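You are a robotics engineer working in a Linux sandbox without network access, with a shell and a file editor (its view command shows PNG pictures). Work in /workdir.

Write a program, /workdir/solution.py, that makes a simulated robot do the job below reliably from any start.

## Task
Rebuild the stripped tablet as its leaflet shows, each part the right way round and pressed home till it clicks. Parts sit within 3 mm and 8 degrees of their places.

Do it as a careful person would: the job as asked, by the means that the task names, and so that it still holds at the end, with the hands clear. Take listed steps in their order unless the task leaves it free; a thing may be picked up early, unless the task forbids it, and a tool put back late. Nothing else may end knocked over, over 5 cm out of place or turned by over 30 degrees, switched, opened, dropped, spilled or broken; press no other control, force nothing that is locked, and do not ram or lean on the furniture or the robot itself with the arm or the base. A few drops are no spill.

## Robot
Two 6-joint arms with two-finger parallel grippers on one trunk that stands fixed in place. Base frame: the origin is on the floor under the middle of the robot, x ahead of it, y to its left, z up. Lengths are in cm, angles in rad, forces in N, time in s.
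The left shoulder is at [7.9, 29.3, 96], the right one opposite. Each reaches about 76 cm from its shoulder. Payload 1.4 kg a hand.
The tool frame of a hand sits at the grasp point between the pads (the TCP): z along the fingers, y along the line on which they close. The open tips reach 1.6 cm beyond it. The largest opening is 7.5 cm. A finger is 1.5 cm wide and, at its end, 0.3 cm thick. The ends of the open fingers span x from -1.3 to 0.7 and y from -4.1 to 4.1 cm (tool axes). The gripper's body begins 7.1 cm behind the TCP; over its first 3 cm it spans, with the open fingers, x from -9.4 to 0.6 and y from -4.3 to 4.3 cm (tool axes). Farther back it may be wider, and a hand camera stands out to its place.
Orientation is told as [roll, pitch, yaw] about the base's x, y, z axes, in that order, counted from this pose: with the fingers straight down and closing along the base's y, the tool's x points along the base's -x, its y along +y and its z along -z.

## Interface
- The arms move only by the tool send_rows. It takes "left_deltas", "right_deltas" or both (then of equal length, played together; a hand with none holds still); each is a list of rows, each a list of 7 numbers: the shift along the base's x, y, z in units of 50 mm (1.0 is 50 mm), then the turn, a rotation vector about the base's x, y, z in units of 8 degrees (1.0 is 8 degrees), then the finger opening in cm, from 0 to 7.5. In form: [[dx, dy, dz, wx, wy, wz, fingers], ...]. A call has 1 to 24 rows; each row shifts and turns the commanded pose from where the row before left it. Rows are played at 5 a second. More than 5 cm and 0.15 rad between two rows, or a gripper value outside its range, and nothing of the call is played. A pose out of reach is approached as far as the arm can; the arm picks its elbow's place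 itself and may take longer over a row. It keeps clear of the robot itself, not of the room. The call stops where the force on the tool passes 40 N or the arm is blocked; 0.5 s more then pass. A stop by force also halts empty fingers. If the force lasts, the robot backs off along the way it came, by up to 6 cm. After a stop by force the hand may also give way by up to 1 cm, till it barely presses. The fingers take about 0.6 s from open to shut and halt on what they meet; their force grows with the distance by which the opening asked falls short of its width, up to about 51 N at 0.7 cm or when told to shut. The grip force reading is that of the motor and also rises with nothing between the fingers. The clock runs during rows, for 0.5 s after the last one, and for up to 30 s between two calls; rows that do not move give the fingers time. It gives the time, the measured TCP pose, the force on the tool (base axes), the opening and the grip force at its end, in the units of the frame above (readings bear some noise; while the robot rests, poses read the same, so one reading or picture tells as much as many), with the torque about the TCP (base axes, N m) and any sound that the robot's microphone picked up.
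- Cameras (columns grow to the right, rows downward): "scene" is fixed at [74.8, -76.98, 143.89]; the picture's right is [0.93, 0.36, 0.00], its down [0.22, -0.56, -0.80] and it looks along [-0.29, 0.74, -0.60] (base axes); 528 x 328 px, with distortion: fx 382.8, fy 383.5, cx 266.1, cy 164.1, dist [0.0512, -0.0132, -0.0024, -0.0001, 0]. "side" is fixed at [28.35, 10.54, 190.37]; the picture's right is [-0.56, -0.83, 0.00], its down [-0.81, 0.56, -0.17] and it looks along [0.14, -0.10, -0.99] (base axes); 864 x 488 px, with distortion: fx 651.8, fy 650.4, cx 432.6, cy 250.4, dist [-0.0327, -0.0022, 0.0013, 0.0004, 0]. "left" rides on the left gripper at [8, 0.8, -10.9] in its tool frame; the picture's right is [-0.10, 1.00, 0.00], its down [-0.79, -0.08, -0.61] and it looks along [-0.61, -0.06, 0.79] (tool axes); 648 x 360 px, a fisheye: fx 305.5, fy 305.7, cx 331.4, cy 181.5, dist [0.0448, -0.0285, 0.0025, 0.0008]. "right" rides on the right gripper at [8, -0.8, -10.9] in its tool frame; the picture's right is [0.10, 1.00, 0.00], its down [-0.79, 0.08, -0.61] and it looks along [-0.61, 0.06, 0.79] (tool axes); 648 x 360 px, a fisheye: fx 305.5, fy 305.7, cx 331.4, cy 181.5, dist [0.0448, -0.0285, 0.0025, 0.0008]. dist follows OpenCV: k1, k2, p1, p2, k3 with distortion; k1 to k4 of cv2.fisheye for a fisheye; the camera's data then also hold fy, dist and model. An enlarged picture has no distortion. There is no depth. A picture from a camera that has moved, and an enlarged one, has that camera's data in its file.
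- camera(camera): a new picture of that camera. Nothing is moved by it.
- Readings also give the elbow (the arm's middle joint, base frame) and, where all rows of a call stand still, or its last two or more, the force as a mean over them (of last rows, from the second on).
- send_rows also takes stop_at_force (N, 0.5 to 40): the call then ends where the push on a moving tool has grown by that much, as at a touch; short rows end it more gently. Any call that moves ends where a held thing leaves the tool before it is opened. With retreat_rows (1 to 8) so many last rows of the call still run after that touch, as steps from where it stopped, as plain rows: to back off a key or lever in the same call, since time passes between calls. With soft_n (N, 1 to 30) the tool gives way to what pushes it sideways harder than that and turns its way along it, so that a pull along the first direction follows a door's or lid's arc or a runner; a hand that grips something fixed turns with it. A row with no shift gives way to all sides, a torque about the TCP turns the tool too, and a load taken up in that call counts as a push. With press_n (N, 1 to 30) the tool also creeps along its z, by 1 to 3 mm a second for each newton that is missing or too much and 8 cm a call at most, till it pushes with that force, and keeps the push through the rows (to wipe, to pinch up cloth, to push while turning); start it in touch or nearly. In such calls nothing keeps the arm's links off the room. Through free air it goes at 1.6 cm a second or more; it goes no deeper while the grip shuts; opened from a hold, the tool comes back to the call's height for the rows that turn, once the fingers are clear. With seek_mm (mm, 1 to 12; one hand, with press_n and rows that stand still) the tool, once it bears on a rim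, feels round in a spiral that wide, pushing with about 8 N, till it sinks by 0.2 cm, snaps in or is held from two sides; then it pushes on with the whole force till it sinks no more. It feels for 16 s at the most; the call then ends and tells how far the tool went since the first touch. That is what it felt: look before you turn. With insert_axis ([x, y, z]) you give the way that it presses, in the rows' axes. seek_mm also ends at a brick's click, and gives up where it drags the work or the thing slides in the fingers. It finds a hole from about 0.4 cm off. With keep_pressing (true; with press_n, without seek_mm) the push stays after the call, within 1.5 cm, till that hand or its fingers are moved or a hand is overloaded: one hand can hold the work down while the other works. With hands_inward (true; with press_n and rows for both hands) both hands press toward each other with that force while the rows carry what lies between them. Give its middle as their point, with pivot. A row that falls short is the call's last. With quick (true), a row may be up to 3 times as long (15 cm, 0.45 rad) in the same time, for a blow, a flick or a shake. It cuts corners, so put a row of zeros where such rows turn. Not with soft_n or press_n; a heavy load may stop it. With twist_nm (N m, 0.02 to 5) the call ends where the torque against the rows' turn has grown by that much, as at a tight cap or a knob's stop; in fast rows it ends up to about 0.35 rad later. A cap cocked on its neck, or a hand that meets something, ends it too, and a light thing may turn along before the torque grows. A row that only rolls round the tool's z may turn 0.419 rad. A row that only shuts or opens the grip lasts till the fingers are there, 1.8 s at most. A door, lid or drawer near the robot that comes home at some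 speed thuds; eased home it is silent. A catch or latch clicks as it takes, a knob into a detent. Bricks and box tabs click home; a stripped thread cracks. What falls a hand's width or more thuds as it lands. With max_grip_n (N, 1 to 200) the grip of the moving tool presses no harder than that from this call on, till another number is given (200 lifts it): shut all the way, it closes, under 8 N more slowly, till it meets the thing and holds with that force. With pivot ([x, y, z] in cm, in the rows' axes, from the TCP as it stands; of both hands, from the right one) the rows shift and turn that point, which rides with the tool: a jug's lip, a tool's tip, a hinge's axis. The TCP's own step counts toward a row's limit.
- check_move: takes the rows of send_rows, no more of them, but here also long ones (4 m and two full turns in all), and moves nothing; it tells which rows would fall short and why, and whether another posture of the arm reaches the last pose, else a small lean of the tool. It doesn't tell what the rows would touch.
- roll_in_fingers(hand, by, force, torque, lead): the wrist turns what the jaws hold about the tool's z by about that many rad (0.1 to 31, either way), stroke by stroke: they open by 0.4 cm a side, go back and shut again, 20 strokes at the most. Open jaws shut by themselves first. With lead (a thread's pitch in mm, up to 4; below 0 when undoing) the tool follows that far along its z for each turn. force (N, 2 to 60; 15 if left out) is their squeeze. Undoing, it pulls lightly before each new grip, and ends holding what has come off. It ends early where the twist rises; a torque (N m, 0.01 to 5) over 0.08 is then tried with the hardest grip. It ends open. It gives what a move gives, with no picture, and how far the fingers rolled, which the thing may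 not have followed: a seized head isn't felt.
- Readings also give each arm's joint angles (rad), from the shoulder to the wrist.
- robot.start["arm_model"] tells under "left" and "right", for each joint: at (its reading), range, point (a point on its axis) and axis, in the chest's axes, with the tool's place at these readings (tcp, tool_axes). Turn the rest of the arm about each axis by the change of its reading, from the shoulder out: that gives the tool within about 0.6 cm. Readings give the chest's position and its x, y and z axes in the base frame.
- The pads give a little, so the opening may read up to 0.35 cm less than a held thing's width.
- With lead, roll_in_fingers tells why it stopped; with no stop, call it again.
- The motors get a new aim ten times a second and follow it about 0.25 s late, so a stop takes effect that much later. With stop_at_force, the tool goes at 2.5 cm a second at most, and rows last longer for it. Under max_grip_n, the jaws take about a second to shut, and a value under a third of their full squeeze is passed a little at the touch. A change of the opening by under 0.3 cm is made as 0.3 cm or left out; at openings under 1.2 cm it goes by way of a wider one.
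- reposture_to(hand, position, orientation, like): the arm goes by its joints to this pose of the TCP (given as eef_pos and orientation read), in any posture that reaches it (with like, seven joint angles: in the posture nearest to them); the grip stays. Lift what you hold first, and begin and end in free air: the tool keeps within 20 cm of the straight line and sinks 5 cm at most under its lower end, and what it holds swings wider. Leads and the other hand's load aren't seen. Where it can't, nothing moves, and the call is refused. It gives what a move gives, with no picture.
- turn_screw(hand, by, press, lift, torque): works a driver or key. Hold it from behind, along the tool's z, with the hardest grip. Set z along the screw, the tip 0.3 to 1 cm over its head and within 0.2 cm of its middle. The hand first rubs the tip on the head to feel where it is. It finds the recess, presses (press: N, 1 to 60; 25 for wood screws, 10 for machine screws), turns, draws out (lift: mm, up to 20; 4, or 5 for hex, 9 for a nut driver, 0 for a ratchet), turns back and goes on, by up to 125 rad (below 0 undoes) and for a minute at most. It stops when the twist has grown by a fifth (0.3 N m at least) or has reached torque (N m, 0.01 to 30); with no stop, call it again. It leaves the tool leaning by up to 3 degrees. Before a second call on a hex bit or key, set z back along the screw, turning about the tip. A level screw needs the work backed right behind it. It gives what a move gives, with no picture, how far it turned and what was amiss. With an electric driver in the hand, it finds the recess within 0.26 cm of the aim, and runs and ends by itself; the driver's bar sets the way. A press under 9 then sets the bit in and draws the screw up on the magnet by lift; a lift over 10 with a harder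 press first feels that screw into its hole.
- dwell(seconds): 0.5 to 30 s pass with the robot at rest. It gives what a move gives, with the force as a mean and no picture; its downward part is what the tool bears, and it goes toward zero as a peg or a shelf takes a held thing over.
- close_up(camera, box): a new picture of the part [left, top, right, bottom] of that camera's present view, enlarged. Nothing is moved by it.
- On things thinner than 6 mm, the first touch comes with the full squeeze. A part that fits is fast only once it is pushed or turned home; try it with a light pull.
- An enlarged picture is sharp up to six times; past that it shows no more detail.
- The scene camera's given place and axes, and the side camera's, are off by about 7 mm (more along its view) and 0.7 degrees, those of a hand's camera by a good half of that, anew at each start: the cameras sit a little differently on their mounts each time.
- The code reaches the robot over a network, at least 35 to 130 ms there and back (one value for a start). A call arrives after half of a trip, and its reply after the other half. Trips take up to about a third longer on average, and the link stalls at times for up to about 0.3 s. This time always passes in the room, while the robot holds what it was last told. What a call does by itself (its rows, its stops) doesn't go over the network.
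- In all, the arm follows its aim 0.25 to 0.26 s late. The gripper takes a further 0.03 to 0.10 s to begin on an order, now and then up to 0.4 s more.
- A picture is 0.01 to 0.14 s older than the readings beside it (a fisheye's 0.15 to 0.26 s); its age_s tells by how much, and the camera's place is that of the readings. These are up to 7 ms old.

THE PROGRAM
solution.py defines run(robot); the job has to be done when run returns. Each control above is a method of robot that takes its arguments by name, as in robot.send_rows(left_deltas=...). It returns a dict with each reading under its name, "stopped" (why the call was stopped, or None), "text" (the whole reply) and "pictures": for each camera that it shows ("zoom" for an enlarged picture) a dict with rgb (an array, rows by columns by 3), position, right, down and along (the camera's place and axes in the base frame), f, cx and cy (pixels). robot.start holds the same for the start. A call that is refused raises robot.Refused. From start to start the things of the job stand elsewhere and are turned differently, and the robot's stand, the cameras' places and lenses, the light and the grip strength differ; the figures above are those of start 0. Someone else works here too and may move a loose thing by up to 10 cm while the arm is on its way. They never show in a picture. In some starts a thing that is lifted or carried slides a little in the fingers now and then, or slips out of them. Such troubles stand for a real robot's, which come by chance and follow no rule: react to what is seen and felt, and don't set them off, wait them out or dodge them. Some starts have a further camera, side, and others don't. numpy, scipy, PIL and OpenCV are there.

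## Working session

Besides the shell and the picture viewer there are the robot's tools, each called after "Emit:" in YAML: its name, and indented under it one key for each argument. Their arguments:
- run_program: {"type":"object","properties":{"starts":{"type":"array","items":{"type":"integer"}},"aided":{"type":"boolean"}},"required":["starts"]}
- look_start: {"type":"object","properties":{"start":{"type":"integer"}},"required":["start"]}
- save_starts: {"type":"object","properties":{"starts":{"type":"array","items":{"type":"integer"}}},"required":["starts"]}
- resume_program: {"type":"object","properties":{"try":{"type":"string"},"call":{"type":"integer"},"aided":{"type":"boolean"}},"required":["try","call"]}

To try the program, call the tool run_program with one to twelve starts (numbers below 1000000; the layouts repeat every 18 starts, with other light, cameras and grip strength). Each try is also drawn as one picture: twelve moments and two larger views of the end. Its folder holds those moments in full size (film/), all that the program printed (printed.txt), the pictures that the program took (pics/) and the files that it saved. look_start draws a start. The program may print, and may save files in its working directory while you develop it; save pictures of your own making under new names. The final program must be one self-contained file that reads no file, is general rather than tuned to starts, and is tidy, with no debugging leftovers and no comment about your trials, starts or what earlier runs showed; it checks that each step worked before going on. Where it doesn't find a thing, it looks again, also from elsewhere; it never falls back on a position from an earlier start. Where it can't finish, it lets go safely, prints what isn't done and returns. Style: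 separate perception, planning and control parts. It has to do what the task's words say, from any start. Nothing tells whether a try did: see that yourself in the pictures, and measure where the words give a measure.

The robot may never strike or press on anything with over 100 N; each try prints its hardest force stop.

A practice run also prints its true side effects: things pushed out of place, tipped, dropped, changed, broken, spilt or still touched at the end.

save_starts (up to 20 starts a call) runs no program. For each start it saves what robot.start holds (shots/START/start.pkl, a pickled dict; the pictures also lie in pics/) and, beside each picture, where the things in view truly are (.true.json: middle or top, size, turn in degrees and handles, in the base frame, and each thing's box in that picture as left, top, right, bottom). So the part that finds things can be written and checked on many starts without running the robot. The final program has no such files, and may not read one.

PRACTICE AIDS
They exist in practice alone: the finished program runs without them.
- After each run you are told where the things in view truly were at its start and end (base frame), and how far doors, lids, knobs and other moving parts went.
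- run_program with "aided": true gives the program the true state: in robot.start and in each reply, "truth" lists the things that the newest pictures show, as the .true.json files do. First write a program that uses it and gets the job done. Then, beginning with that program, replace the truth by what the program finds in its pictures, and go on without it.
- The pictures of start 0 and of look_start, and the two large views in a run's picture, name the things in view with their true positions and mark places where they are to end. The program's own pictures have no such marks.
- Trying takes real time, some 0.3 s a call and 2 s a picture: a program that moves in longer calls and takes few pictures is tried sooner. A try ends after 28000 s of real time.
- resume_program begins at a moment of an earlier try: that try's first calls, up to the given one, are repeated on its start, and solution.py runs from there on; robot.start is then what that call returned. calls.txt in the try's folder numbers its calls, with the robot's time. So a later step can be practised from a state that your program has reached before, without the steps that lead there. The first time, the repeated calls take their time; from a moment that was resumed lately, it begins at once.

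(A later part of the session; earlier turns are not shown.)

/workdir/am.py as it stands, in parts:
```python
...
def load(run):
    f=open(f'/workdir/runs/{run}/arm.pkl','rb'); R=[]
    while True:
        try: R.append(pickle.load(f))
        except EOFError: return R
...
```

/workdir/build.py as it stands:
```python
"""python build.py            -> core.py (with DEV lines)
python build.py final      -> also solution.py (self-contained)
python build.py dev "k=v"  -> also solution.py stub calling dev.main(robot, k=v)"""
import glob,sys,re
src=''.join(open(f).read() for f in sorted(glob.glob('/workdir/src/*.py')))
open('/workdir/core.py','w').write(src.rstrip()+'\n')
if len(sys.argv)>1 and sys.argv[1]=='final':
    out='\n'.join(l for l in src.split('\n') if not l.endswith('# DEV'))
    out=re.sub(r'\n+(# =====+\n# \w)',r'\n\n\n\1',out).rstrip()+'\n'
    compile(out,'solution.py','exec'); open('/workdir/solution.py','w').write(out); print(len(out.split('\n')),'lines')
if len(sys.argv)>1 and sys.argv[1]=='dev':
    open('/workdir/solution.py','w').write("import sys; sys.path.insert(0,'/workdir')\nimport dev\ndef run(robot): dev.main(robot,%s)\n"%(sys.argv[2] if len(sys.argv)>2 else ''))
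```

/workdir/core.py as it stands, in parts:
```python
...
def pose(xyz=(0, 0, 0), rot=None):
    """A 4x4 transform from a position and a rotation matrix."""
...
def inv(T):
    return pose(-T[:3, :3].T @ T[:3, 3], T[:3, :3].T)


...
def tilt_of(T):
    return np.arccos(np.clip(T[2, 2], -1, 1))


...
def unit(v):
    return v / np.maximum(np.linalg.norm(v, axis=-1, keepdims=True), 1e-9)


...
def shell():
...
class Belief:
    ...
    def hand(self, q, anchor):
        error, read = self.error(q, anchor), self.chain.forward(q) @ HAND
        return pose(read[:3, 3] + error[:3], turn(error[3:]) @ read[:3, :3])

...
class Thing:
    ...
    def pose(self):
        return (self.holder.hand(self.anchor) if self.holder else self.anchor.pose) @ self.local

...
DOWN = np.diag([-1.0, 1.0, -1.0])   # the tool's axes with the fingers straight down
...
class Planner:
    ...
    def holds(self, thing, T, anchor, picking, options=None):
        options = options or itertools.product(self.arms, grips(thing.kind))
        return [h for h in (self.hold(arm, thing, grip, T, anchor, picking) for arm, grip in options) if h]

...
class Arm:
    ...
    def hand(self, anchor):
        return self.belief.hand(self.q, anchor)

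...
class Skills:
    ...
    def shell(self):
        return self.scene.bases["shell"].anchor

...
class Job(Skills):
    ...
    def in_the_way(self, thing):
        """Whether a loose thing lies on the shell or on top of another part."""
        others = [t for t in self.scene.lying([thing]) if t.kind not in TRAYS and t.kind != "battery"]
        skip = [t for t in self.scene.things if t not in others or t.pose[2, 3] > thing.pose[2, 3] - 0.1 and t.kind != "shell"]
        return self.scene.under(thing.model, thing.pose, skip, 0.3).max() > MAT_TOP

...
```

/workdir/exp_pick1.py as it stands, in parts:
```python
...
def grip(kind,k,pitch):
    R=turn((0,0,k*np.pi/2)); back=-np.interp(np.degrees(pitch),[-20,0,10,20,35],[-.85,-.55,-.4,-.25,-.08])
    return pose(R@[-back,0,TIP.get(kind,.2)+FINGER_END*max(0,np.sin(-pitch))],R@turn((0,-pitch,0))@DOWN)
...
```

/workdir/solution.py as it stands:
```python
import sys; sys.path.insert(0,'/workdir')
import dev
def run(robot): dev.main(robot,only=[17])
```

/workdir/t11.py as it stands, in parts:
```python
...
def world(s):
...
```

```bash
cd /workdir && cat src/60_job* && cat dev.py && cat ed.py && cat sm.py lg.py
```

```text
# ============================================================================
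# Job
# ============================================================================

SETTLED = 0.11          # a part may be let go when no corner is farther off its seat than this
PRESSABLE = 0.22        # ... and pressed when none is farther off than this
ATTEMPTS = 10


class Job(Skills):
    """The leaflet's steps, each checked before the next is begun."""

    def __init__(self, robot):
        super().__init__(robot)
        self.robot = robot
        self.cameras = [name for name in ("side", "scene") if name in robot.start["pictures"]]
        self.worker = None      # the hand that handled a part last
        self.left, self.trouble = list(SEATS), None

    # -- finding things

    def enlarged(self, camera, overview, centre, radius):
        """A fixed camera's close-up of a place on the mat; None if that is out of its view."""
        square = np.c_[rounded(*centre[:2], 2 * radius, 2 * radius), np.full(4, MAT_TOP + 0.5)]
        uv = np.clip(overview.project(apply(inv(overview.told), square)), 0, overview.shape[::-1])
        if np.ptp(uv, axis=0).min() < 20:
            return None
        view = np.r_[uv.min(0), uv.max(0)].round().astype(int).tolist()
        return Picture(self.robot.close_up(camera=camera, box=view)["pictures"]["zoom"])

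    def locate(self, name, overviews):
        """The pose of the shell, a tray or the cover, from the fixed camera that shows it best."""
        group = [(MODELS[name], np.eye(4))]
        group += [(MODELS[kind], flat(x, y, PEDESTAL)) for kind, x, y in TRAYS.get(name, []) if kind != "battery"]
        height = MAT_TOP + {"shell": SHELL_FLOOR, "cover": 0}.get(name, TRAY_FLOOR)
        yaws = np.radians(np.arange(-180, 180, 5) if name == "cover" else np.arange(-150, -29, 5))
        best, sigma = (0.0, None), (2, 2, 2, 0.03, 0.03, 0.1)
        for camera, overview in overviews.items():
            for _, T in search(overview, overview.told, group, np.array([50, 8, height]), 48, yaws, 2):
                picture = self.enlarged(camera, overview, T[:3, 3], group[0][0].radius + 3)
                for flip in (0, np.pi)[:1 + (name == "cover")] if picture else ():
                    result = fit(picture, group, inv(picture.told) @ T @ flat(0, 0, 0, flip), sigma, slack=1.5)
                    TRACE("locate " + name, None, picture, [(m, result.pose @ P) for m, P in group], [], result)  # DEV
                    best = max(best, (result.score, levelled(picture.told @ result.pose, height)), key=lambda b: b[0])
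                if best[0] > 0.55:
                    return best[1]
        return best[1] if best[0] > 0.35 else None

    def overviews(self):
        return {name: Picture(self.robot.camera(camera=name)["pictures"][name]) for name in self.cameras}

    def survey(self):
        """Find the shell, the trays, the cover and the batteries."""
        for arm in self.arms:
            self.park(arm)
        overviews = self.overviews()
        for name in ("shell", *TRAYS, "cover"):
            T = self.locate(name, overviews)
            if T is None:
                raise Setback(f"the {name} was not found")
            if name == "cover":
                self.scene.add(name, self.shell, inv(self.shell.pose) @ T, False)
            else:
                self.scene.add_base(name, T)
        batteries = [self.scene.add("battery", self.shell) for _ in range(2)]
        for battery in batteries:
            battery.lost = True
        candidates = self.scan(batteries[0], overviews)
        for arm in self.arms:
            self.calibrate(arm)
        for battery in batteries:
            self.confirm(battery, candidates)

    def scan(self, thing, overviews):
        """Where the fixed cameras' close-ups show things like a lost one, the likeliest first."""
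        found = []
        for (camera, overview), x, y in itertools.product(overviews.items(), (-6, 14), (-42, -14, 14, 42)):
            centre = self.shell.pose[:3, 3] + (x, y, 0)
            picture = self.enlarged(camera, overview, centre, 20)
            found += self.scene.hunt(picture, picture.told, thing, centre, 16) if picture else []
        distinct = []
        for _, T in sorted(found, key=lambda item: -item[0]):
            distinct += [T] if all(apart(T, U) > 4.5 for U in distinct) else []
        return distinct

    def calibrate(self, arm):
        """Find where the arm's camera sits relative to its fingertips, and the shell relative to both."""
        pictures, side = [], np.sign(arm.chain.points[0, 1])
        for x, y in ((-5, -4), (-8, -1), (-3, 0), (-6, 2), (0, -4), (-9, -4)):
            vantage = self.planner.vantage(apply(self.shell.pose, (x * side, y, 0)), self.shell, 22, [arm])
            self.go(arm, vantage[1], self.shell, OPEN)
            pictures.append(arm.picture())
            mount = find_fingertips(pictures, arm.mount, arm.width) if len(pictures) > 2 else None
            if mount is not None:
                LOG("   mount", arm.side, mount[:3, 3] - arm.mount[:3, 3])  # DEV
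                arm.mount = mount
                break
        else:
            raise Setback(f"the {arm.side} hand's camera does not show its fingertips")
        if not self.scene.sight(arm, pictures[-1], self.shell, reach=7.0):
            if not self.look_at(self.shell.pose[:3, 3], self.shell, 32, WIDE_VIEW, arms=[arm])[2]:
                raise Setback("the shell does not show to the hand")

    def look_for(self, thing, place, distance, reach):
        """Look for a lost thing round a place with a hand's camera."""
        anchor = self.scene.nearest_anchor(place)
        point = np.r_[place[:2, 3], MAT_TOP + 0.5]
        arm, picture, _ = self.look_at(point, anchor, distance, WIDE_VIEW if reach + thing.model.radius > 11 else CLOSE_VIEW)
        found = self.scene.hunt(picture, arm.camera(anchor), thing, point, reach)
        return found[0] if found else (0.0, None), anchor

    def confirm(self, thing, candidates):
        """Take a close look at likely places of a lost thing, till one of them holds it."""
        while candidates:
            (quality, T), anchor = self.look_for(thing, candidates.pop(0), 20 + thing.model.radius, 5.0)
            if quality > 0.55:
                LOG("   found", thing.kind, "%.2f" % quality, T[:3, 3], "yaw %.0f tilt %.0f" % (np.degrees(yaw_of(T)), np.degrees(tilt_of(T))))  # DEV
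                thing.rest(anchor, T, False)
                return True
        return False

    def find(self, thing):
        """Look for a lost thing where it was, then all round, then over the whole mat."""
        was = thing.pose
        places = [was] + [pose((x, y, 0)) @ was for x, y in ((0, 10), (0, -10), (-9, 0), (9, 0))]
        places += [self.shell.pose @ flat(x, y) for x in (0, 18, -18, 36, -36) for y in (-8, 10)]
        for count, place in enumerate(places):
            if count == 5 and self.confirm(thing, self.scan(thing, self.overviews())[:3]):
                return
            try:
                (_, T), _ = self.look_for(thing, place, 28, 12.0)
            except Setback:
                continue
            if T is not None and self.confirm(thing, [T]):
                return
        raise Setback(f"the {thing.kind} was not found")

    # -- the steps

    def carry(self, thing, goal, allowed, aside=False):
        """Take a thing one leg of its way to the goal."""
        held = thing.holder and Hold(0, thing.holder, Grip(0, inv(thing.local), thing.holder.width + 0.15), None, None)
        route = self.planner.route(thing, goal, held, aside)
        if route is None:
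            return self.put_down(thing) if held else self.drag(thing)
        start, end, anchor, final = route
        LOG("   route", start.arm.side, "cost %.1f + %.1f" % (start.cost, end.cost), "pitch %.0f" % np.degrees(tilt_of(start.grip.hand @ pose(rot=DOWN))), "at", start.grip.hand[:3, 3], "w %.1f open %.1f" % (start.grip.width, end.opening), start.opening, "final" if final else unstep(inv(self.shell.pose) @ end.pose), "tilt %.2f" % tilt_of(end.pose))  # DEV
        if not held:
            self.pick(start, thing)
        self.worker = self.place(end, thing, anchor, allowed if final else 0.4 + 0.08 * thing.model.radius, final and thing.kind == "cover")

    def put_down(self, thing):
        """Lay a held thing down right where it is."""
        arm, anchor = thing.holder, thing.anchor
        T = lifted(thing.pose, self.scene.under(thing.model, thing.pose).max() - thing.pose[2, 3])
        arm.glide(arm.belief.joints(lifted(T, 0.5) @ inv(thing.local), anchor))
        arm.sink(0.9, True)
        arm.fingers(arm.width + 1.2)
        thing.rest(anchor, T, False)
        arm.sink(-2.0)

    def in_the_way(self, thing):
        """Whether a loose thing lies on the shell or on top of another part."""
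        others = [t for t in self.scene.lying([thing]) if t.kind not in TRAYS and t.kind != "battery"]
        skip = [t for t in self.scene.things if t not in others or t.pose[2, 3] > thing.pose[2, 3] - 0.1 and t.kind != "shell"]
        return self.scene.under(thing.model, thing.pose, skip, 0.3).max() > MAT_TOP

    def persist(self, thing, action):
        """Repeat an action on a thing till it says that it is done, getting over setbacks."""
        for _ in range(ATTEMPTS):
            try:
                if thing.holder:
                    self.check_grip(thing.holder, thing)
                if thing.lost:
                    self.find(thing)
                if action():
                    return True
            except Setback as setback:
                LOG("   SETBACK", setback)  # DEV
                self.trouble = str(setback)
        return False

    def clear_batteries(self):
        """Move batteries that are in the way onto the mat."""
        goal = self.shell.pose @ flat(0, -1.2)
        for battery in [t for t in self.scene.things if t.kind == "battery" and not t.fixed]:
            def clear():
                if battery.holder or self.in_the_way(battery):
                    return self.carry(battery, goal, 0.6, aside=True)
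                return True

            LOG("== clear battery", battery.pose[:3, 3])  # DEV
            self.persist(battery, clear)

    def home(self, seat):
        """A seat's pose, as the shell and the main board now lie."""
        frame = self.shell.pose
        if seat.kind in ON_MAIN_BOARD:
            frame = next(t.pose for t in self.scene.things if t.kind == "main board") @ inv(flat(*SEATS[0].at))
        return frame @ flat(*seat.at)

    def fit_part(self, seat):
        """Bring a part to its seat and press it home. False if that failed."""
        spare = [t for t in self.scene.things if t.kind == seat.kind and not t.fixed]
        thing = min(spare, key=lambda t: apart(t.pose, self.home(seat)) + 100 * t.lost)
        slack = 1.5 if seat.kind in ("heat sink", "ribbon") else 1.0
        spots, tried = HANDLING[seat.kind].spots, []
        for arm in self.arms:
            arm.clicks = 0

        def step_on():
            home = self.home(seat)
            off = np.inf if thing.holder else misfit(thing.model, thing.pose, home)
            if any(arm.clicks for arm in self.arms) and off < 0.45:
                return self.check_seated(thing, seat)
            if off > PRESSABLE * slack * (0.6 if tried else 1) or len(tried) > len(spots):
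                tried.clear()
                return self.carry(thing, lifted(home, PROUD), SETTLED * slack)
            thing.firm = True
            tried.append(spots[len(tried) % len(spots)])
            self.worker = self.press(thing, tried[-1], (12, 18, 24, 30, 36), self.worker)
            if not self.worker.clicks:
                self.look_over(thing)

        CHECKPOINT(self, "== fit " + seat.kind)  # DEV
        self.trouble = "it did not click home"
        return self.persist(thing, step_on)

    def look_over(self, thing):
        """See how a part lies after it has been pressed."""
        if thing.kind == "cover":
            thing.firm = False
            self.watch(self.worker, thing)
        else:
            self.observe(self.worker, thing)

    def check_seated(self, thing, seat):
        """After a click, see that the part lies in its seat."""
        thing.rest(self.shell, self.home(seat), True)
        self.look_over(thing)
        home = self.home(seat)
        LOG("   DONE", seat.kind, REPORT(self, thing, home))  # DEV
        thing.fixed = misfit(thing.model, thing.pose, home) < 0.3
        if thing.fixed:
            thing.rest(self.shell, levelled(home @ step(0.6 * unstep(inv(home) @ thing.pose)), home[2, 3]), True)
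        for arm in self.arms:
            arm.clicks = 0
        return thing.fixed

    def finish(self):
        """Let go of everything and take the hands clear."""
        for arm in self.arms:
            try:
                for thing in [t for t in self.scene.things if t.holder is arm]:
                    self.put_down(thing)
                if not arm.parked:
                    self.park(arm)
            except Setback as setback:
                print(f"The {arm.side} hand could not be taken clear: {setback}.")

    def run(self):
        try:
            if not self.scene.things:
                self.survey()
            CHECKPOINT(self, "surveyed")  # DEV
            self.clear_batteries()
            while self.left and self.fit_part(self.left[0]):
                del self.left[0]
        except Setback as setback:
            self.trouble = str(setback)
        self.finish()
        if self.left:
            print(f"Not done ({self.trouble}): {', '.join(seat.kind for seat in self.left)}.")
        else:
            print("Done: every part has clicked home.")


def run(robot):
    Job(robot).run()
import core,pickle,time,os,traceback,shutil
from core import *
np.set_printoptions(precision=3,suppress=True,linewidth=200)
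N=[0]; SPY=[None]; T0=time.time()
NAMES={'tablet main board':'main board','tablet socket board':'socket board','large shield can':'large can','small shield can':'small can','copper heat sink':'heat sink','tablet ribbon':'ribbon','vibration motor':'motor','tablet speaker':'speaker','tablet battery':'battery'}
def log(*a):
    s=SPY[0]
    with open('log.txt','a') as f: print('%4d %6.1f'%(s.n,s.clock) if s else '',*a,file=f)
def trace(tag,arm,picture,group,context,result):
    if not hasattr(picture,'n'):
        N[0]+=1; picture.n=N[0]
    key={id(m):k for k,m in MODELS.items()}
    os.makedirs('tr',exist_ok=True)
    f='tr/%04d.pkl'%picture.n
    if not os.path.exists(f):
        pickle.dump(dict(jpg=cv2.imencode('.jpg',picture.rgb.astype(np.uint8),[1,90,cv2.IMWRITE_JPEG_SAMPLING_FACTOR,cv2.IMWRITE_JPEG_SAMPLING_FACTOR_444])[1],f=picture.f,c=picture.c,lens=picture.lens,dist=picture.dist,told=picture.told,mount=arm.mount if arm else None,width=arm.width if arm else None,side=arm.side if arm else None,q=arm.q if arm else None),open(f,'wb'))
    pickle.dump((tag,[(key[id(m)],T) for m,T in group],[(key[id(m)],T) for m,T in context],result.score),open(f,'ab'))
    log('        #%d %s %.2f %d'%(picture.n,tag,result.score,result.count))
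def motion(arm,before,aims):
    with open('arm.pkl','ab') as f: pickle.dump((SPY[0].n,arm.side,before,np.array(aims),arm.q,arm.play.copy(),arm.width),f)
def report(job,thing,home):
    s=SPY[0]; txt=str(unstep(inv(home)@thing.pose))
    c=[t for t in s.truth or [] if NAMES.get(t['name'],t['name']).split()[-1] in thing.kind and np.hypot(*(np.array(t['centre'][:2])-home[:2,3]))<2]
    return txt+' '+' '.join('TRUE %s %s yaw %s tilt %s z %s'%(t['name'],t['centre'],t['yaw'],t['tilt'],t['foot_top_z']) for t in c)
def truth(thing):
    t={k:v for x in SPY[0].truth or [] for k in ('cover','shell') for v in [x] if k in x['name']}
    return ' '.join('%s %s %s %s %s'%(k,v['centre'],v['yaw'],v['tilt'],v['foot_top_z']) for k,v in t.items())
class Spy:
    """counts calls, keeps last truth"""
    def __init__(s,robot): s.r=robot; s.n=0; s.truth=robot.start.get('truth'); s.start=robot.start; s.Refused=robot.Refused; s.clock=0; s.pics=0; SPY[0]=s
    def __getattr__(s,name):
        f=getattr(s.r,name)
        def g(**k):
            s.n+=1; s.pics+=name in('close_up','camera')
            r=f(**k); s.truth=r.get('truth') or s.truth; s.clock=float(r['text'].split('clock:')[1].split()[0]) if 'clock:' in r['text'] else s.clock; s.last=r
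            if r.get('stopped'): log('   STOPPED',name,r['stopped'])
            return r
        return g
class P(pickle.Pickler):
    def persistent_id(s,o):
        if isinstance(o,Spy): return 'spy'
        if isinstance(o,Model): return next(k for k,m in MODELS.items() if m is o)
class U(pickle.Unpickler):
    def persistent_load(s,k): return SPY[0] if k=='spy' else MODELS[k]
def checkpoint(job,name):
    os.makedirs('ck',exist_ok=True); s=SPY[0]
    with open('ck/%d.pkl'%s.n,'wb') as f: P(f).dump((job,s.n,N[0]))
    log('CHECKPOINT',s.n,name,'pics %d real %.0fs cpu %.0fs'%(s.pics,time.time()-T0,time.process_time()))
def main(robot,only=None,resume=None,noside=False,hook=None):
    """only: indexes of SEATS to do; resume: (run, call)"""
    robot=Spy(robot); core.TRACE=trace; core.MOTION=motion; core.LOG=log; core.REPORT=report; core.TRUTH=truth; core.CHECKPOINT=checkpoint
    shutil.copy('/workdir/core.py','core_used.txt')
    num=int(os.getcwd().split('start')[-1].split('/')[0]) if 'start' in os.getcwd() else -1
    only,resume,noside,hook=(v.get(num) if isinstance(v,dict) else v for v in (only,resume,noside,hook))
    if noside: robot.start['pictures'].pop('side',None)
    try:
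        if resume:
            job,robot.n,N[0]=U(open('/workdir/runs/%s/ck/%d.pkl'%resume,'rb')).load()
        else: job=Job(robot)
        if only is not None: job.left=[s for k,s in enumerate(SEATS) if k in only and s in job.left]
        if hook: exec(open('/workdir/'+hook).read(),dict(globals(),job=job,robot=robot))
        else: job.run()
    except Exception:
        log(traceback.format_exc()); print(traceback.format_exc()[-400:])
    print('calls %d pics %d clock %.0f real %.0f cpu %.0f'%(robot.n,robot.pics,robot.clock,time.time()-T0,time.process_time()))
def sub(name,old,new,count=1):
    import glob
    p=glob.glob('/workdir/src/%s*.py'%name)[0]; s=open(p).read()
    assert s.count(old)>=1,('MISSING',name,old[:70])
    assert count!=1 or s.count(old)==1,('AMBIGUOUS',name,old[:70])
    open(p,'w').write(s.replace(old,new))
def between(name,start,end,new):
    import glob
    p=glob.glob('/workdir/src/%s*.py'%name)[0]; s=open(p).read()
    i=s.index(start); j=s.index(end,i+1) if end else len(s)
    open(p,'w').write(s[:i]+new+s[j:])
"""sm.py RUN...: one line per part: seconds, legs, landings, presses, last force, setbacks"""
import sys,re,glob
for pat in sys.argv[1:]:
  for d in sorted(glob.glob(f'/workdir/runs/{pat}*')):
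    try: L=open(d+'/log.txt').read().split('\n')
    except FileNotFoundError: continue
    out=[];cur=None;t0=0
    for l in L:
        m=re.match(r'\s*(\d+)\s+([\d.]+)\s+(.*)',l)
        if not m: continue
        n,t,x=int(m[1]),float(m[2]),m[3]
        if '== fit' in x or '== clear' in x or cur is None:
            cur=dict(name='survey' if cur is None else 'clear' if 'clear' in x else re.search(r'== fit (.*?) pics',x)[1],n=n,t=t if cur else 0,legs=0,land=0,press=0,f=0,sb=[],done=False); out.append(cur)
        cur['t1']=t
        cur['legs']+=x.startswith('route'); cur['land']+=x.startswith('landed')
        if x.startswith('pushed'):
            f=int(x.split()[1]); cur['press']+=f<=cur['f'] or not cur['f']; cur['f']=f; cur['lag']=x.split()[3]
        if x.startswith('SETBACK'): cur['sb'].append(re.sub(r'stopped in row \d+ \(\w+ hand\): |the |; .*|\(.*','',x[8:])[:28])
        if x.startswith('SLID'): cur['sb'].append('slid')
        if x.startswith('JUMP'): cur['sb'].append('J')
        if x.startswith('HEARD') and 'snap' not in x: cur['sb'].append(x[13:25].upper())
        cur['done']|=x.startswith('DONE')
    print(d.split('/')[-1],'; '.join('%s@%d %ds%s%s%s f%d%s'%(''.join(w[:4] for w in c['name'].split()),c['n'],c['t1']-c['t'],' L%d'%c['legs']*(c['legs']>1),' l%d'%c['land']*(c['land']>c['legs']+1),' P%d'%c['press']*(c['press']>1),c['f'],' ['+','.join('%s%s'%(s,'*%d'%c['sb'].count(s)*(c['sb'].count(s)>1)) for s in dict.fromkeys(c['sb']))+']' if c['sb'] else '') for c in out if c['t1']>c['t'] or c['legs']).replace(' f0',''))
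"""lg.py RUN [from [to]] [-v]: compact log"""
import sys,re
a=[x for x in sys.argv[1:] if x[0]!='-']; v='-v' in sys.argv; s='-s' in sys.argv
lo=int(a[1]) if len(a)>1 else 0; hi=int(a[2]) if len(a)>2 else 10**9
run=0; last=None
for l in open(f'/workdir/runs/{a[0]}/log.txt'):
    m=re.match(r'\s*(\d+)\s+([\d.]+)\s+(.*)',l)
    if not m: print(l.rstrip()); continue
    n=int(m[1]); t=re.sub(r'\s+',' ',m[3]).replace('[ ','[').replace(' ]',']')
    if not lo<=n<=hi: continue
    if t[0]=='#':
        if v and 'hunt' not in t: print('    ',t)
        continue
    if t.startswith('servo') and not (v or s): run+=1; last=t.split('|e|')[1]; continue
    if t.startswith('HEARD') and 'snap' in t: continue
    if run: print('   servo x%d e%s'%(run,last)); run=0
    print(n,t[:170])
```

```bash
cd /workdir && python sm.py 020 022; ls runs | tail -20; cat t11.py; cat t23.py; cat t24.py
```

```text
020_start10 surv@7 74s; mainboar@43 68s f24; sockboar@97 52s l3; largcan@142 133s L3 f12 [fingers missed large can,held thing left tool,large can is not in fingers]; smalcan@243 90s L2 f12 [right hand out of reach, app]; heatsink@323 68s f24; ribb@376 48s; mode@416 132s L4 f24 [modem is not where it was*2]; selfcame@511 50s; rearcame@551 37s; moto@587 56s; headsock@638 87s L2 [headphone socket is not wher]; ante@700 52s; ante@744 51s; spea@788 50s f18; spea@834 77s L2 f30 [held thing left tool,speaker is not in fingers]; batt@897 73s f18; batt@953 98s L2 f18; cove@1026 65s L10 [left hand out of reach, appr*10]
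020_start19 surv@7 73s; clea@43 36s; clea@71 35s; mode@100 79s f24; spea@162 48s f24; batt@204 48s f12; batt@246 52s f18; cove@289 62s L10 [left hand out of reach, appr*10]
020_start25 surv@7 83s; batt@44 91s L2 f18 [out of reach]; cove@105 132s L10 [left hand out of reach, appr*9]
020_start28 surv@7 76s; ante@43 47s; ante@81 57s; spea@129 54s f24; spea@174 59s f30; batt@223 65s f18; batt@276 116s L2 l4 f18 [slid]; cove@365 68s L10 [left hand out of reach, appr*10]
020_start3 surv@7 78s; clea@43 32s; clea@69 43s; mainboar@105 87s f24; sockboar@175 105s L2 f12; largcan@266 66s f12; smalcan@320 55s l3 f12; heatsink@369 89s L2 f12 [fingers missed heat sink]; ribb@443 44s [slid]; mode@482 77s f24; selfcame@546 109s L3 [slid,out of reach]; rearcame@648 52s; moto@693 38s; headsock@727 49s; ante@772 90s L2; ante@854 78s; spea@932 52s f24; spea@973 67s f12; batt@1029 118s L2 f12 [J*2,battery is not where it was]; batt@1112 64s f12 [slid]; cove@1163 400s L3 P7 f24 [arm was blocked *6,J*6]
020_start7 surv@7 81s; mainboar@44 57s f18; sockboar@93 60s; largcan@136 102s L2 l15 f18 [fingers missed large can]; smalcan@244 42s f12; heatsink@281 59s f24; ribb@333 60s; mode@380 1153s L3 [fingers missed modem,work is not where it was,modem is not where it was,modem was not found*7]
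022_start0 surv@7 90s; cove@55 162s L2 l5 f30
022_start10 surv@7 78s; cove@52 98s f24
022_start19 surv@7 77s; clea@52 62s L2 [fingers missed battery]; clea@113 38s; cove@148 93s f24
022_start25 surv@7 89s; cove@54 243s L3 l7 f24 [J*9,shell or a tray has moved]
018_start10
018_start3
019_start1
019_start10
019_start3
019_start7
020_start10
020_start19
020_start25
020_start28
020_start3
020_start7
021_start0
021_start10
021_start19
021_start25
022_start0
022_start10
022_start19
022_start25
from t4 import *
import sys,core
class R: start=st
def world(s):
    J=Job(R); S=J.scene; T=truth(s)
    S.add_base('shell',levelled(L[s]['shell'],74.55))
    for name,key in (('large tray','main board'),('small tray','rear camera')):
        P=[P for k,P in T if k==key][0]; k,x,y=[t for t in TRAYS[name] if t[0]==key][0]
        S.add_base(name,levelled(P@flat(-x,-y),74.65))
    S.add('cover',J.shell,inv(J.shell.pose)@levelled(L[s]['cover'],74.2),False)
    for k,P in T:
        if k=='battery': S.add(k,J.shell,inv(J.shell.pose)@P,False)
    return J
if __name__=='__main__':
  for s in map(int,sys.argv[1:]):
    J=world(s); out=[]; t0=time.time()
    for seat in SEATS:
        c=[t for t in J.scene.things if t.kind==seat.kind and not t.fixed]
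        if not c: continue
        t=c[0]; home=J.shell.pose@flat(*seat.at); txt=seat.kind[:2]+seat.kind.split()[-1][:2]+':'
        for leg in range(4):
            r=J.planner.route(t,lifted(home,PROUD))
            if r is None:
                txt+='DRAG>'; t.local=inv(t.anchor.pose)@pose((-8,0,0))@t.pose; continue
            a,b,an,final=r; txt+='%s%.0f%s(%.0f)'%(a.arm.side[0],np.degrees(tilt_of(a.grip.hand@pose(rot=DOWN))),'t%.0f'%np.degrees(tilt_of(b.pose)) if tilt_of(b.pose)>.01 else '',a.cost+b.cost)
            t.rest(an,levelled(b.pose),True)
            if final: break
            txt+='>'
        t.rest(J.shell,home,True); t.fixed=True
        p=J.planner.poke(t,apply(home,(0,0,t.model.height(np.zeros((1,3)))[0])),36,a.arm)
        out.append(txt+('p%.0f'%np.degrees(tilt_of(p.hand@pose(rot=DOWN))) if p else 'NOPOKE'))
    print(s,J.shell.pose[:2,3].round(0),' '.join(out),'%.0fs'%(time.time()-t0),flush=True)
from t11 import *
for s in map(int,sys.argv[1:]):
  for pull in (0,3.5):
    J=world(s); out=[]; J.shell.pose=pose((-pull,0,0))@J.shell.pose
    d=min(np.linalg.norm(apply(J.shell.pose,(0,6,0))[:2]-a.chain.points[0,:2]) for a in J.arms)
    if pull and d<50: continue
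    J.scene.things=[t for t in J.scene.things if t.kind!='battery']
    for seat in SEATS:
        t=Thing(seat.kind,J.shell); home=J.shell.pose@flat(*seat.at); best=None
        for g in grips(seat.kind):
            if best and g.cost>best[0]: break
            for arm in J.arms:
                h=J.planner.landing(t,Hold(0,arm,g,None,None),lifted(home,PROUD),J.shell)
                if h and (not best or h.cost+g.cost<best[0]): best=(h.cost+g.cost,np.degrees(tilt_of(g.hand@pose(rot=DOWN))))
        t.rest(J.shell,home,True); J.scene.things.append(t)
        out.append('%2.0f/%2.0f'%best if best else '  -  ')
    print('%2d'%s,pull,J.shell.pose[:2,3].round(0),'%.0f'%np.degrees(yaw_of(J.shell.pose)),'d%.0f'%d,' '.join(out),flush=True)
from t4 import *
import sys,pickle
from vt import mont
ims=[]
for s in map(int,sys.argv[1:]):
    S=pickle.load(open(f'shots/{s}/start.pkl','rb')); name='side' if 'side' in S['pictures'] else 'scene'; p=Picture(S['pictures'][name])
    xs=np.arange(95,10,-.22); ys=np.arange(62,-52,-.22)
    g=np.stack(np.broadcast_arrays(xs[:,None],ys,74.2),-1); im=sample(p.rgb,p.project(apply(inv(p.told),g))).astype(np.uint8).copy()
    for x in range(20,95,10): cv2.line(im,(0,int((95-x)/.22)),(12,int((95-x)/.22)),(255,0,255)); cv2.putText(im,str(x),(14,int((95-x)/.22)+4),0,.4,(255,0,255))
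    cv2.putText(im,'%d %s'%(s,name),(200,14),0,.5,(255,0,0)); ims.append(im)
mont(ims,3,'v/a.png',None)
```

```bash
cd /workdir && python t24.py 2 11 13 4 6 0 && timeout 500 python t23.py 2 11 13 4 3 0 15 1
```

```text
 2 0 [57.  0.] -90 d65 15/20  1/20   -     -     -    2/20  2/28  6/34  4/34  0/20  1/20  7/38  2/28  0/10  0/10  2/20  2/20  2/28
 2 3.5 [54.  0.] -90 d62  9/30  0/10  5/34  5/34  7/34  1/20  0/20  2/28  2/28  0/20  0/20  3/28  1/20  0/10  0/10  1/20  1/20  2/20
11 0 [57.  3.] -90 d63 13/10  1/20  6/38   -    8/38  1/20  0/20  4/34  2/28  2/28  2/28  8/38  4/28  0/10  0/20  1/20  2/28  2/28
11 3.5 [53.  3.] -90 d60  8/20  0/10  3/28  5/34  5/34  0/20  0/20  2/28  1/20  0/20  0/20  5/34  2/28  0/10  0/10  1/20  1/20  0/20
13 0 [53.  4.] -90 d60  8/20  0/10  3/28  4/34  4/28  0/20  0/20  2/28  1/20  0/20  0/20  5/34  2/28  0/10  0/10  1/20  2/20  0/20
13 3.5 [50.  4.] -90 d56  3/10  0/10  2/20  2/28  2/28  0/10  0/10  0/20  0/20  0/10  0/10  2/28  1/20  0/10  0/10  1/10  1/20  0/10
 4 0 [53.  8.] -90 d58  6/10  0/10  2/28  2/28  2/28  0/20  0/10  1/20  0/20  1/20  1/20  6/34  3/28  0/10  0/10  1/10  1/20  0/20
 4 3.5 [50.  8.] -90 d54  2/28  0/10  0/20  1/20  1/20  0/10  0/10  0/20  0/10  0/20  0/20  3/28  2/20  0/10  0/10  1/10  1/10  0/10
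 3 0 [49. -2.] -90 d57  3/28  0/10  2/28  1/20  2/28  0/10  0/10  1/20  0/20  0/10  0/10  1/20  0/10  0/10  0/10  1/10  1/10  0/10
 3 3.5 [45. -2.] -90 d54  1/20  0/10  0/20  0/20  1/20  0/10  0/10  0/20  0/10  0/10  0/10  0/10  0/10  0/10  0/10  1/10  1/10  0/10
 0 0 [53. 12.] -90 d56  4/10  0/10  1/20  2/28  2/20  0/10  0/10  0/20  0/20  0/20  1/20  4/28  2/28  0/10  0/10  1/10  1/10  0/10
 0 3.5 [50. 12.] -90 d53  1/20  0/10  0/ 0  0/20  1/ 0  0/10  0/10  0/10  0/10  0/10  0/20  2/28  1/20  0/10  0/10  1/10  1/10  0/10
15 0 [54. 18.] -90 d55  4/ 0  0/10  0/20  1/20  1/20  0/10  0/10  0/20  0/20  0/10  0/20  2/28  2/20  0/10  0/10  1/10  1/10  0/10
15 3.5 [50. 18.] -90 d52  0/10  0/10  0/ 0  0/20  0/ 0  0/10  0/10  0/10  0/10  0/10  0/10  1/20  1/20  0/10  0/10  1/10  1/10  0/10
 1 0 [38.  8.] -90 d44  0/10  0/10  0/10  0/10  0/10  0/10  0/10  0/10  0/10  0/10  0/10  0/10  0/10  0/10  0/10  1/10  1/10  0/10
```

View /workdir/v/a.png

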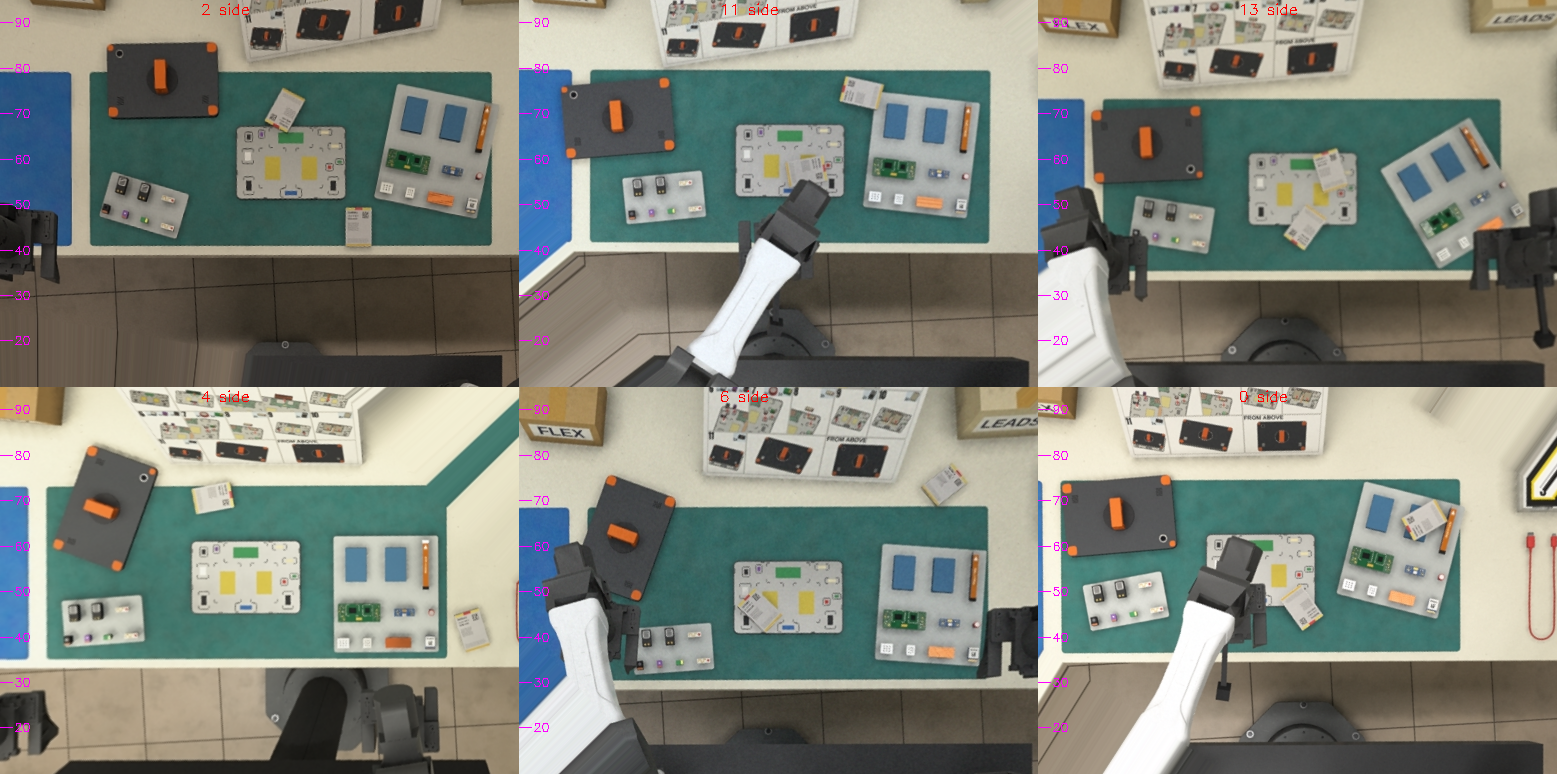

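```bash
cd /workdir && cat > t25.py <<'E'
from t11 import *
for s in range(18):
    J=world(s); out=[]
    for t in J.scene.things:
        if t.kind not in('battery','cover'): continue
        hs=J.planner.holds(t,t.pose,t.anchor,True); h=min(hs,key=lambda h:h.cost+h.grip.cost,default=None)
        a=min(J.arms,key=lambda a:np.linalg.norm(t.pose[:2,3]-a.chain.points[0,:2])); v=t.pose[:2,3]-a.chain.points[0,:2]
        loc=inv(J.shell.pose)@t.pose
        off=np.degrees(np.arccos(abs(unit(v)@t.pose[:2,1])))
        out.append('%s(%3.0f,%3.0f,%.1f) d%.0f a%2.0f t%.0f %s%s'%(t.kind[:3],*loc[:2,3],t.pose[2,3]-74.2,np.linalg.norm(v),off,np.degrees(tilt_of(t.pose)),'%.1f/%.0f'%(h.cost+h.grip.cost,np.degrees(tilt_of(h.grip.hand@pose(rot=DOWN)))) if h else 'NONE','*'*int(t.kind=='battery' and J.in_the_way(t))))
    print('%2d'%s,' | '.join(out),flush=True)
E
python build.py && python t25.py; cat t4.py | head -40
```

```text
 0 cov(-30, 12,0.0) d60 a 7 t0 2.3/28 | bat( 35, 11,1.2) d58 a67 t0 NONE
 1 cov(-27, 11,0.0) d44 a 8 t0 0.0/10 | bat(  0,-10,0.0) d32 a 8 t0 1.1/10*
 2 cov(-28, 18,0.0) d69 a 3 t0 NONE | bat( 17,-13,0.0) d41 a19 t0 0.0/10
 3 cov(-40, 10,0.0) d54 a 4 t0 0.4/20 | bat(  0, -8,0.5) d45 a72 t0 0.1/10*
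 4 cov(-30, 15,0.0) d63 a63 t0 8.3/38 | bat( -7, 18,0.0) d67 a66 t0 NONE
 5 cov(-32, 11,0.0) d49 a13 t0 0.0/10 | bat( 19, 14,0.0) d52 a73 t0 0.9/0
 6 cov(-36, 12,0.0) d56 a60 t0 2.1/28 | bat( -6, -3,0.3) d45 a75 t0 0.2/10*
 7 cov(-35, 13,0.0) d54 a 5 t0 0.4/20 | bat(  4, 18,0.0) d58 a76 t0 NONE
 8 cov(-33, 15,0.0) d52 a78 t0 0.9/20 | bat(  9,-11,0.0) d36 a10 t0 0.0/10*
 9 cov(-33, 17,0.0) d51 a20 t0 0.1/10 | bat(  2,-11,0.0) d36 a37 t0 0.4/0*
10 cov(-29, 11,0.0) d45 a 7 t0 0.0/10 | bat(  3, 15,0.0) d54 a54 t0 1.1/20
11 cov(-37, 12,0.0) d64 a 4 t0 5.3/34 | bat( 16, 16,0.0) d69 a61 t0 NONE
12 cov(-31, 13,0.0) d57 a 6 t0 1.1/20 | bat(  5,-10,0.0) d39 a36 t0 8.7/20*
13 cov(-34, 10,0.0) d58 a 5 t0 1.5/28 | bat(  1, -8,0.0) d48 a 1 t0 1.1/10*
14 cov(-29, 11,0.0) d45 a14 t0 0.0/10 | bat( -9, 21,0.0) d51 a44 t0 0.5/20
15 cov(-33, 11,0.0) d62 a89 t0 5.7/34 | bat( 25, 10,1.2) d63 a32 t0 5.9/34
16 cov(-32,  8,0.0) d45 a24 t0 0.1/10 | bat( 28, 11,1.2) d47 a55 t0 0.1/10
17 cov(-28,  9,0.0) d55 a20 t0 0.6/20 | bat( 23, -5,0.0) d42 a 7 t0 20.0/10
from vt import *
import json
st=pickle.load(open('shots/0/start.pkl','rb'))
C={s:Chain(st,s) for s in ('left','right')}
if __name__=='__main__':
  for s,c in C.items():
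    for k in range(3):
        q=np.random.uniform([-1,0,.5,0,1,-2],[1,1,2,1,2,2]); print(np.abs(c.inverse(c.forward(q))[0]-q).max(),np.abs(c.solve(c.forward(q))-q).max())
L=pickle.load(open('layouts.pkl','rb'))
NAMES={'tablet main board':'main board','tablet socket board':'socket board','large shield can':'large can','small shield can':'small can','copper heat sink':'heat sink','tablet ribbon':'ribbon','vibration motor':'motor','tablet speaker':'speaker','tablet battery':'battery'}
def truth(s):
    import glob
    out={}
    for f in glob.glob(f'shots/{s}/pics/*.true.json'):
        for t in json.load(open(f))['things']: out[(NAMES.get(t['name'],t['name']),tuple(t['centre']))]=flat(*t['centre'][:2],t['foot_top_z'][0],np.radians(t['yaw']))
    return [(k[0],T) for k,T in out.items()]
def tool(P,k,beta,rho):
    return P@pose((0,0,1.6),turn((0,0,k*np.pi/2))@turn((np.radians(rho),0,0))@turn((0,-np.radians(beta),0))@DOWN)@np.eye(4)
def best(kind,poses,side):
    w,h=MODELS[kind].size[:2]
    if kind=='cover': w,h=2.5,9
    opts=[]
    for rho in (0,5,-5,10,-10,15,-15,20,-20,25,-25,30,-30):
      for beta in (0,10,-10,20,-20,30,35,40):
        for k in range(4):
            if (h if k%2==0 else w)>6.5: continue
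            if all(C[side].inverse(tool(P,k,beta,rho))[1]>.7 for P in poses): opts.append((abs(rho)*3+abs(beta),k,beta,rho))
      if opts and abs(rho)*3>min(opts)[0]: break
    return min(opts) if opts else None
if __name__=='__main__':
  for s in range(18):
    S=levelled(L[s]['shell'],74.55); T=truth(s)+[('cover',levelled(L[s]['cover'],76))]; row=[]
    for seat in SEATS:
        P=[P for k,P in T if k==seat.kind]
        if not P: continue
        P=P[0]; G=S@flat(*seat.at)
        o=[(best(seat.kind,[P,G],side),side) for side in C]; o=[x for x in o if x[0]]
        f=lambda o:'%s%d/%d'%(min(o)[1][0],min(o)[0][2],min(o)[0][3]) if o else 'NONE'
        txt=f(o)
        if not o or min(o)[0][0]>=30:
```

```bash
cd /workdir && python - <<'E'
import pickle,glob,numpy as np
np.set_printoptions(precision=0,suppress=True)
for s in sorted(int(d.split('/')[1]) for d in glob.glob('shots/*')):
    P=pickle.load(open(f'shots/{s}/start.pkl','rb'))['pictures']
    print(s,' '.join('%s %s f%.0f %s'%(n,np.array(P[n]['position']),P[n]['f'],P[n]['rgb'].shape[1::-1]) for n in ('scene','side') if n in P))
E
cat hb.py | head -50
```

```text
0 scene [ 75. -77. 144.] f383 (528, 328) side [ 28.  11. 190.] f652 (864, 488)
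1 scene [ 73.  82. 137.] f390 (528, 328) side [ 15.   2. 183.] f475 (864, 488)
2 scene [ 34. -83. 154.] f388 (528, 328) side [ 15.  -1. 185.] f589 (864, 488)
3 scene [ 63. -50. 172.] f320 (528, 328) side [ 12.  14. 188.] f621 (864, 488)
4 scene [ 12. -69. 143.] f324 (528, 328) side [ 73. -24. 180.] f495 (864, 488)
5 scene [ 64. -64. 159.] f316 (528, 328) side [ 15.  24. 180.] f598 (864, 488)
6 scene [-19. -57. 194.] f434 (528, 328) side [ 15.  20. 187.] f546 (864, 488)
7 scene [ 19.  81. 161.] f320 (528, 328) side [ 24.  12. 187.] f558 (864, 488)
8 scene [ 22.  84. 139.] f342 (528, 328) side [ 73.   8. 182.] f548 (864, 488)
9 scene [-15.  53. 162.] f412 (528, 328) side [ 21.   9. 189.] f558 (864, 488)
10 scene [ 20. -75. 139.] f408 (528, 328) side [ 11.   3. 184.] f531 (864, 488)
11 scene [ 21. -69. 162.] f434 (528, 328) side [ 32.  19. 193.] f589 (864, 488)
12 scene [ 69. -66. 143.] f329 (528, 328) side [  6.  12. 181.] f652 (864, 488)
13 scene [ 75. -87. 188.] f434 (528, 328) side [ 30.  19. 187.] f449 (864, 488)
14 scene [ -2.  89. 137.] f426 (528, 328) side [  5.  36. 177.] f561 (864, 488)
15 scene [ 63.  97. 148.] f319 (528, 328) side [ 28.  24. 186.] f514 (864, 488)
16 scene [  1.  88. 140.] f426 (528, 328) side [ 11.  35. 180.] f555 (864, 488)
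17 scene [ 44.  80. 140.] f331 (528, 328) side [ 15.   5. 182.] f652 (864, 488)
18 scene [ 47. -71. 162.] f382 (528, 328) side [ 22.  -0. 189.] f647 (864, 488)
19 scene [ 62.  82. 145.] f352 (528, 328) side [ -0.   5. 179.] f633 (864, 488)
20 scene [ 42. -89. 148.] f394 (528, 328) side [ 12. -15. 221.] f652 (864, 488)
21 scene [  9. -72. 147.] f374 (528, 328) side [ 66. -20. 186.] f585 (864, 488)
22 scene [ 11.  89. 105.] f434 (528, 328) side [ 17.   7. 181.] f556 (864, 488)
23 scene [ 79. -72. 142.] f342 (528, 328) side [ 18. -78. 142.] f581 (864, 488)
36 scene [ 36.  95. 136.] f366 (528, 328) side [ 32.  24. 184.] f518 (864, 488)
37 scene [ 69.  89. 128.] f406 (528, 328) side [  1.   8. 179.] f576 (864, 488)
38 scene [ 31. -65. 171.] f380 (528, 328) side [ 29.  -9. 191.] f607 (864, 488)
39 scene [ 13.  18. 187.] f412 (528, 328) side [ 69.  -8. 187.] f609 (864, 488)
100 scene [  2. -78. 185.] f434 (528, 328) side [  0.  -3. 181.] f549 (864, 488)
101 scene [ 35. -88. 150.] f434 (528, 328) side [ 21.   1. 192.] f638 (864, 488)
102 scene [  1.  84. 140.] f434 (528, 328) side [ 68.  34. 183.] f450 (864, 488)
103 scene [ -6. 104. 158.] f434 (528, 328) side [ 24.  31. 183.] f519 (864, 488)
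1004 scene [ 13.  73. 163.] f379 (528, 328) side [ 68.  29. 178.] f494 (864, 488)
1005 scene [  0.  85. 141.] f387 (528, 328) side [ 22.   7. 191.] f649 (864, 488)
5006 scene [ 56. -97. 143.] f406 (528, 328) side [ 15. -12. 186.] f581 (864, 488)
77777 scene [ 28.  28. 181.] f327 (528, 328) side [ 42. -38. 181.] f475 (864, 488)
500001 scene [ 14.  89. 149.] f388 (528, 328) side [ 76.  -4. 182.] f493 (864, 488)
900002 scene [ 19. -95. 189.] f434 (528, 328) side [ 11.  -1. 222.] f652 (864, 488)
"""hunt benchmark: hb.py [kinds]; cases cached in hb.pkl"""
from show import *
import re,glob,os,time,random,collections
def cases():
    random.seed(1); out=collections.defaultdict(list)
    for run in ('020_start10','020_start3','020_start7','020_start19','020_start25','020_start28'):
        for f in sorted(glob.glob(f'runs/{run}/tr/*.pkl'))[8::3]:
            n=int(f[-8:-4]); p,d,fits=loadtr('runs/'+run,n)
            if d['side'] is None or fits[0][0]!='sight' or fits[0][3]<.7: continue
            g,c=fits[0][1],fits[0][2]
            for t in fits[1:]:
                if t[0].startswith('measure') and t[3]>.65 and d['width']>0.5: c=[x for x in c if x[0]!=t[1][0][0]]+[]; g=g+[t[1][0]]; break
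            for i,(k,T) in enumerate(g):
                if i and p.shows(p.project(apply(T,MODELS[k].corners)),10).all() and T[2,3]>5: out[k].append((run,n,g,c,i))
    return {k:random.sample(v,min(len(v),14)) for k,v in out.items()}
def shrink(p,s):
    q=Picture.__new__(Picture); q.__dict__=dict(p.__dict__); q.rgb=cv2.resize(p.rgb,None,fx=s,fy=s,interpolation=cv2.INTER_AREA); q.shape=q.rgb.shape[:2]
    q.f=p.f*s; q.c=(p.c+.5)*s-.5; q.hidden=cv2.resize(p.hidden.astype(np.uint8),q.shape[::-1])>0; q._levels={}; return q
def setup(case,s=.85):
    run,n,g,c,i=case; p=shrink(loadtr('runs/'+run,n)[0],s)
    k0,T0=g[0]; base=flat(45,8,MAT_TOP+(SHELL_FLOOR if k0=='shell' else TRAY_FLOOR),-1.57); cam=base@inv(T0)
    S=Scene(); A=Anchor(np.eye(4))
    for j,(k,T) in enumerate(g+[x for x in c if x[0] in('shell','cover','battery',*TRAYS)]):
        t=S.add(k,A,cam@T)
        if j==i: thing=t
    true=thing.pose; thing.lost=True
    return S,p,cam,thing,true
if __name__=='__main__':
    if not os.path.exists('hb.pkl'): pickle.dump(cases(),open('hb.pkl','wb'))
    C=pickle.load(open('hb.pkl','rb')); rng=np.random.default_rng(0); fails=[]
    for k,cs in C.items():
        if len(sys.argv)>1 and k not in sys.argv[1:]: continue
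        t0=time.time(); res=[]
        for ci,case in enumerate(cs):
            S,p,cam,thing,true=setup(case); centre=true[:3,3]+np.r_[rng.uniform(-5,5,2),0]
            f=S.hunt(p,cam,thing,centre,10)
            ok=[q for q,T in f if apart(T,true)<.5 and (abs(wrap(yaw_of(T)-yaw_of(true)))<.25 or k=='motor')]; bad=[q for q,T in f if apart(T,true)>=.5 or (abs(wrap(yaw_of(T)-yaw_of(true)))>=.25 and k!='motor')]
            res.append('%2.0f/%2.0f'%(100*max(ok,default=0),100*max(bad,default=0)))
            if not ok or max(ok)<max(bad,default=0): fails.append((k,ci))
        print('%-16s'%k,' '.join(res).replace('/ 0','   '),'%.1fs'%((time.time()-t0)/len(cs)),flush=True)
    print(len(fails),fails)
```

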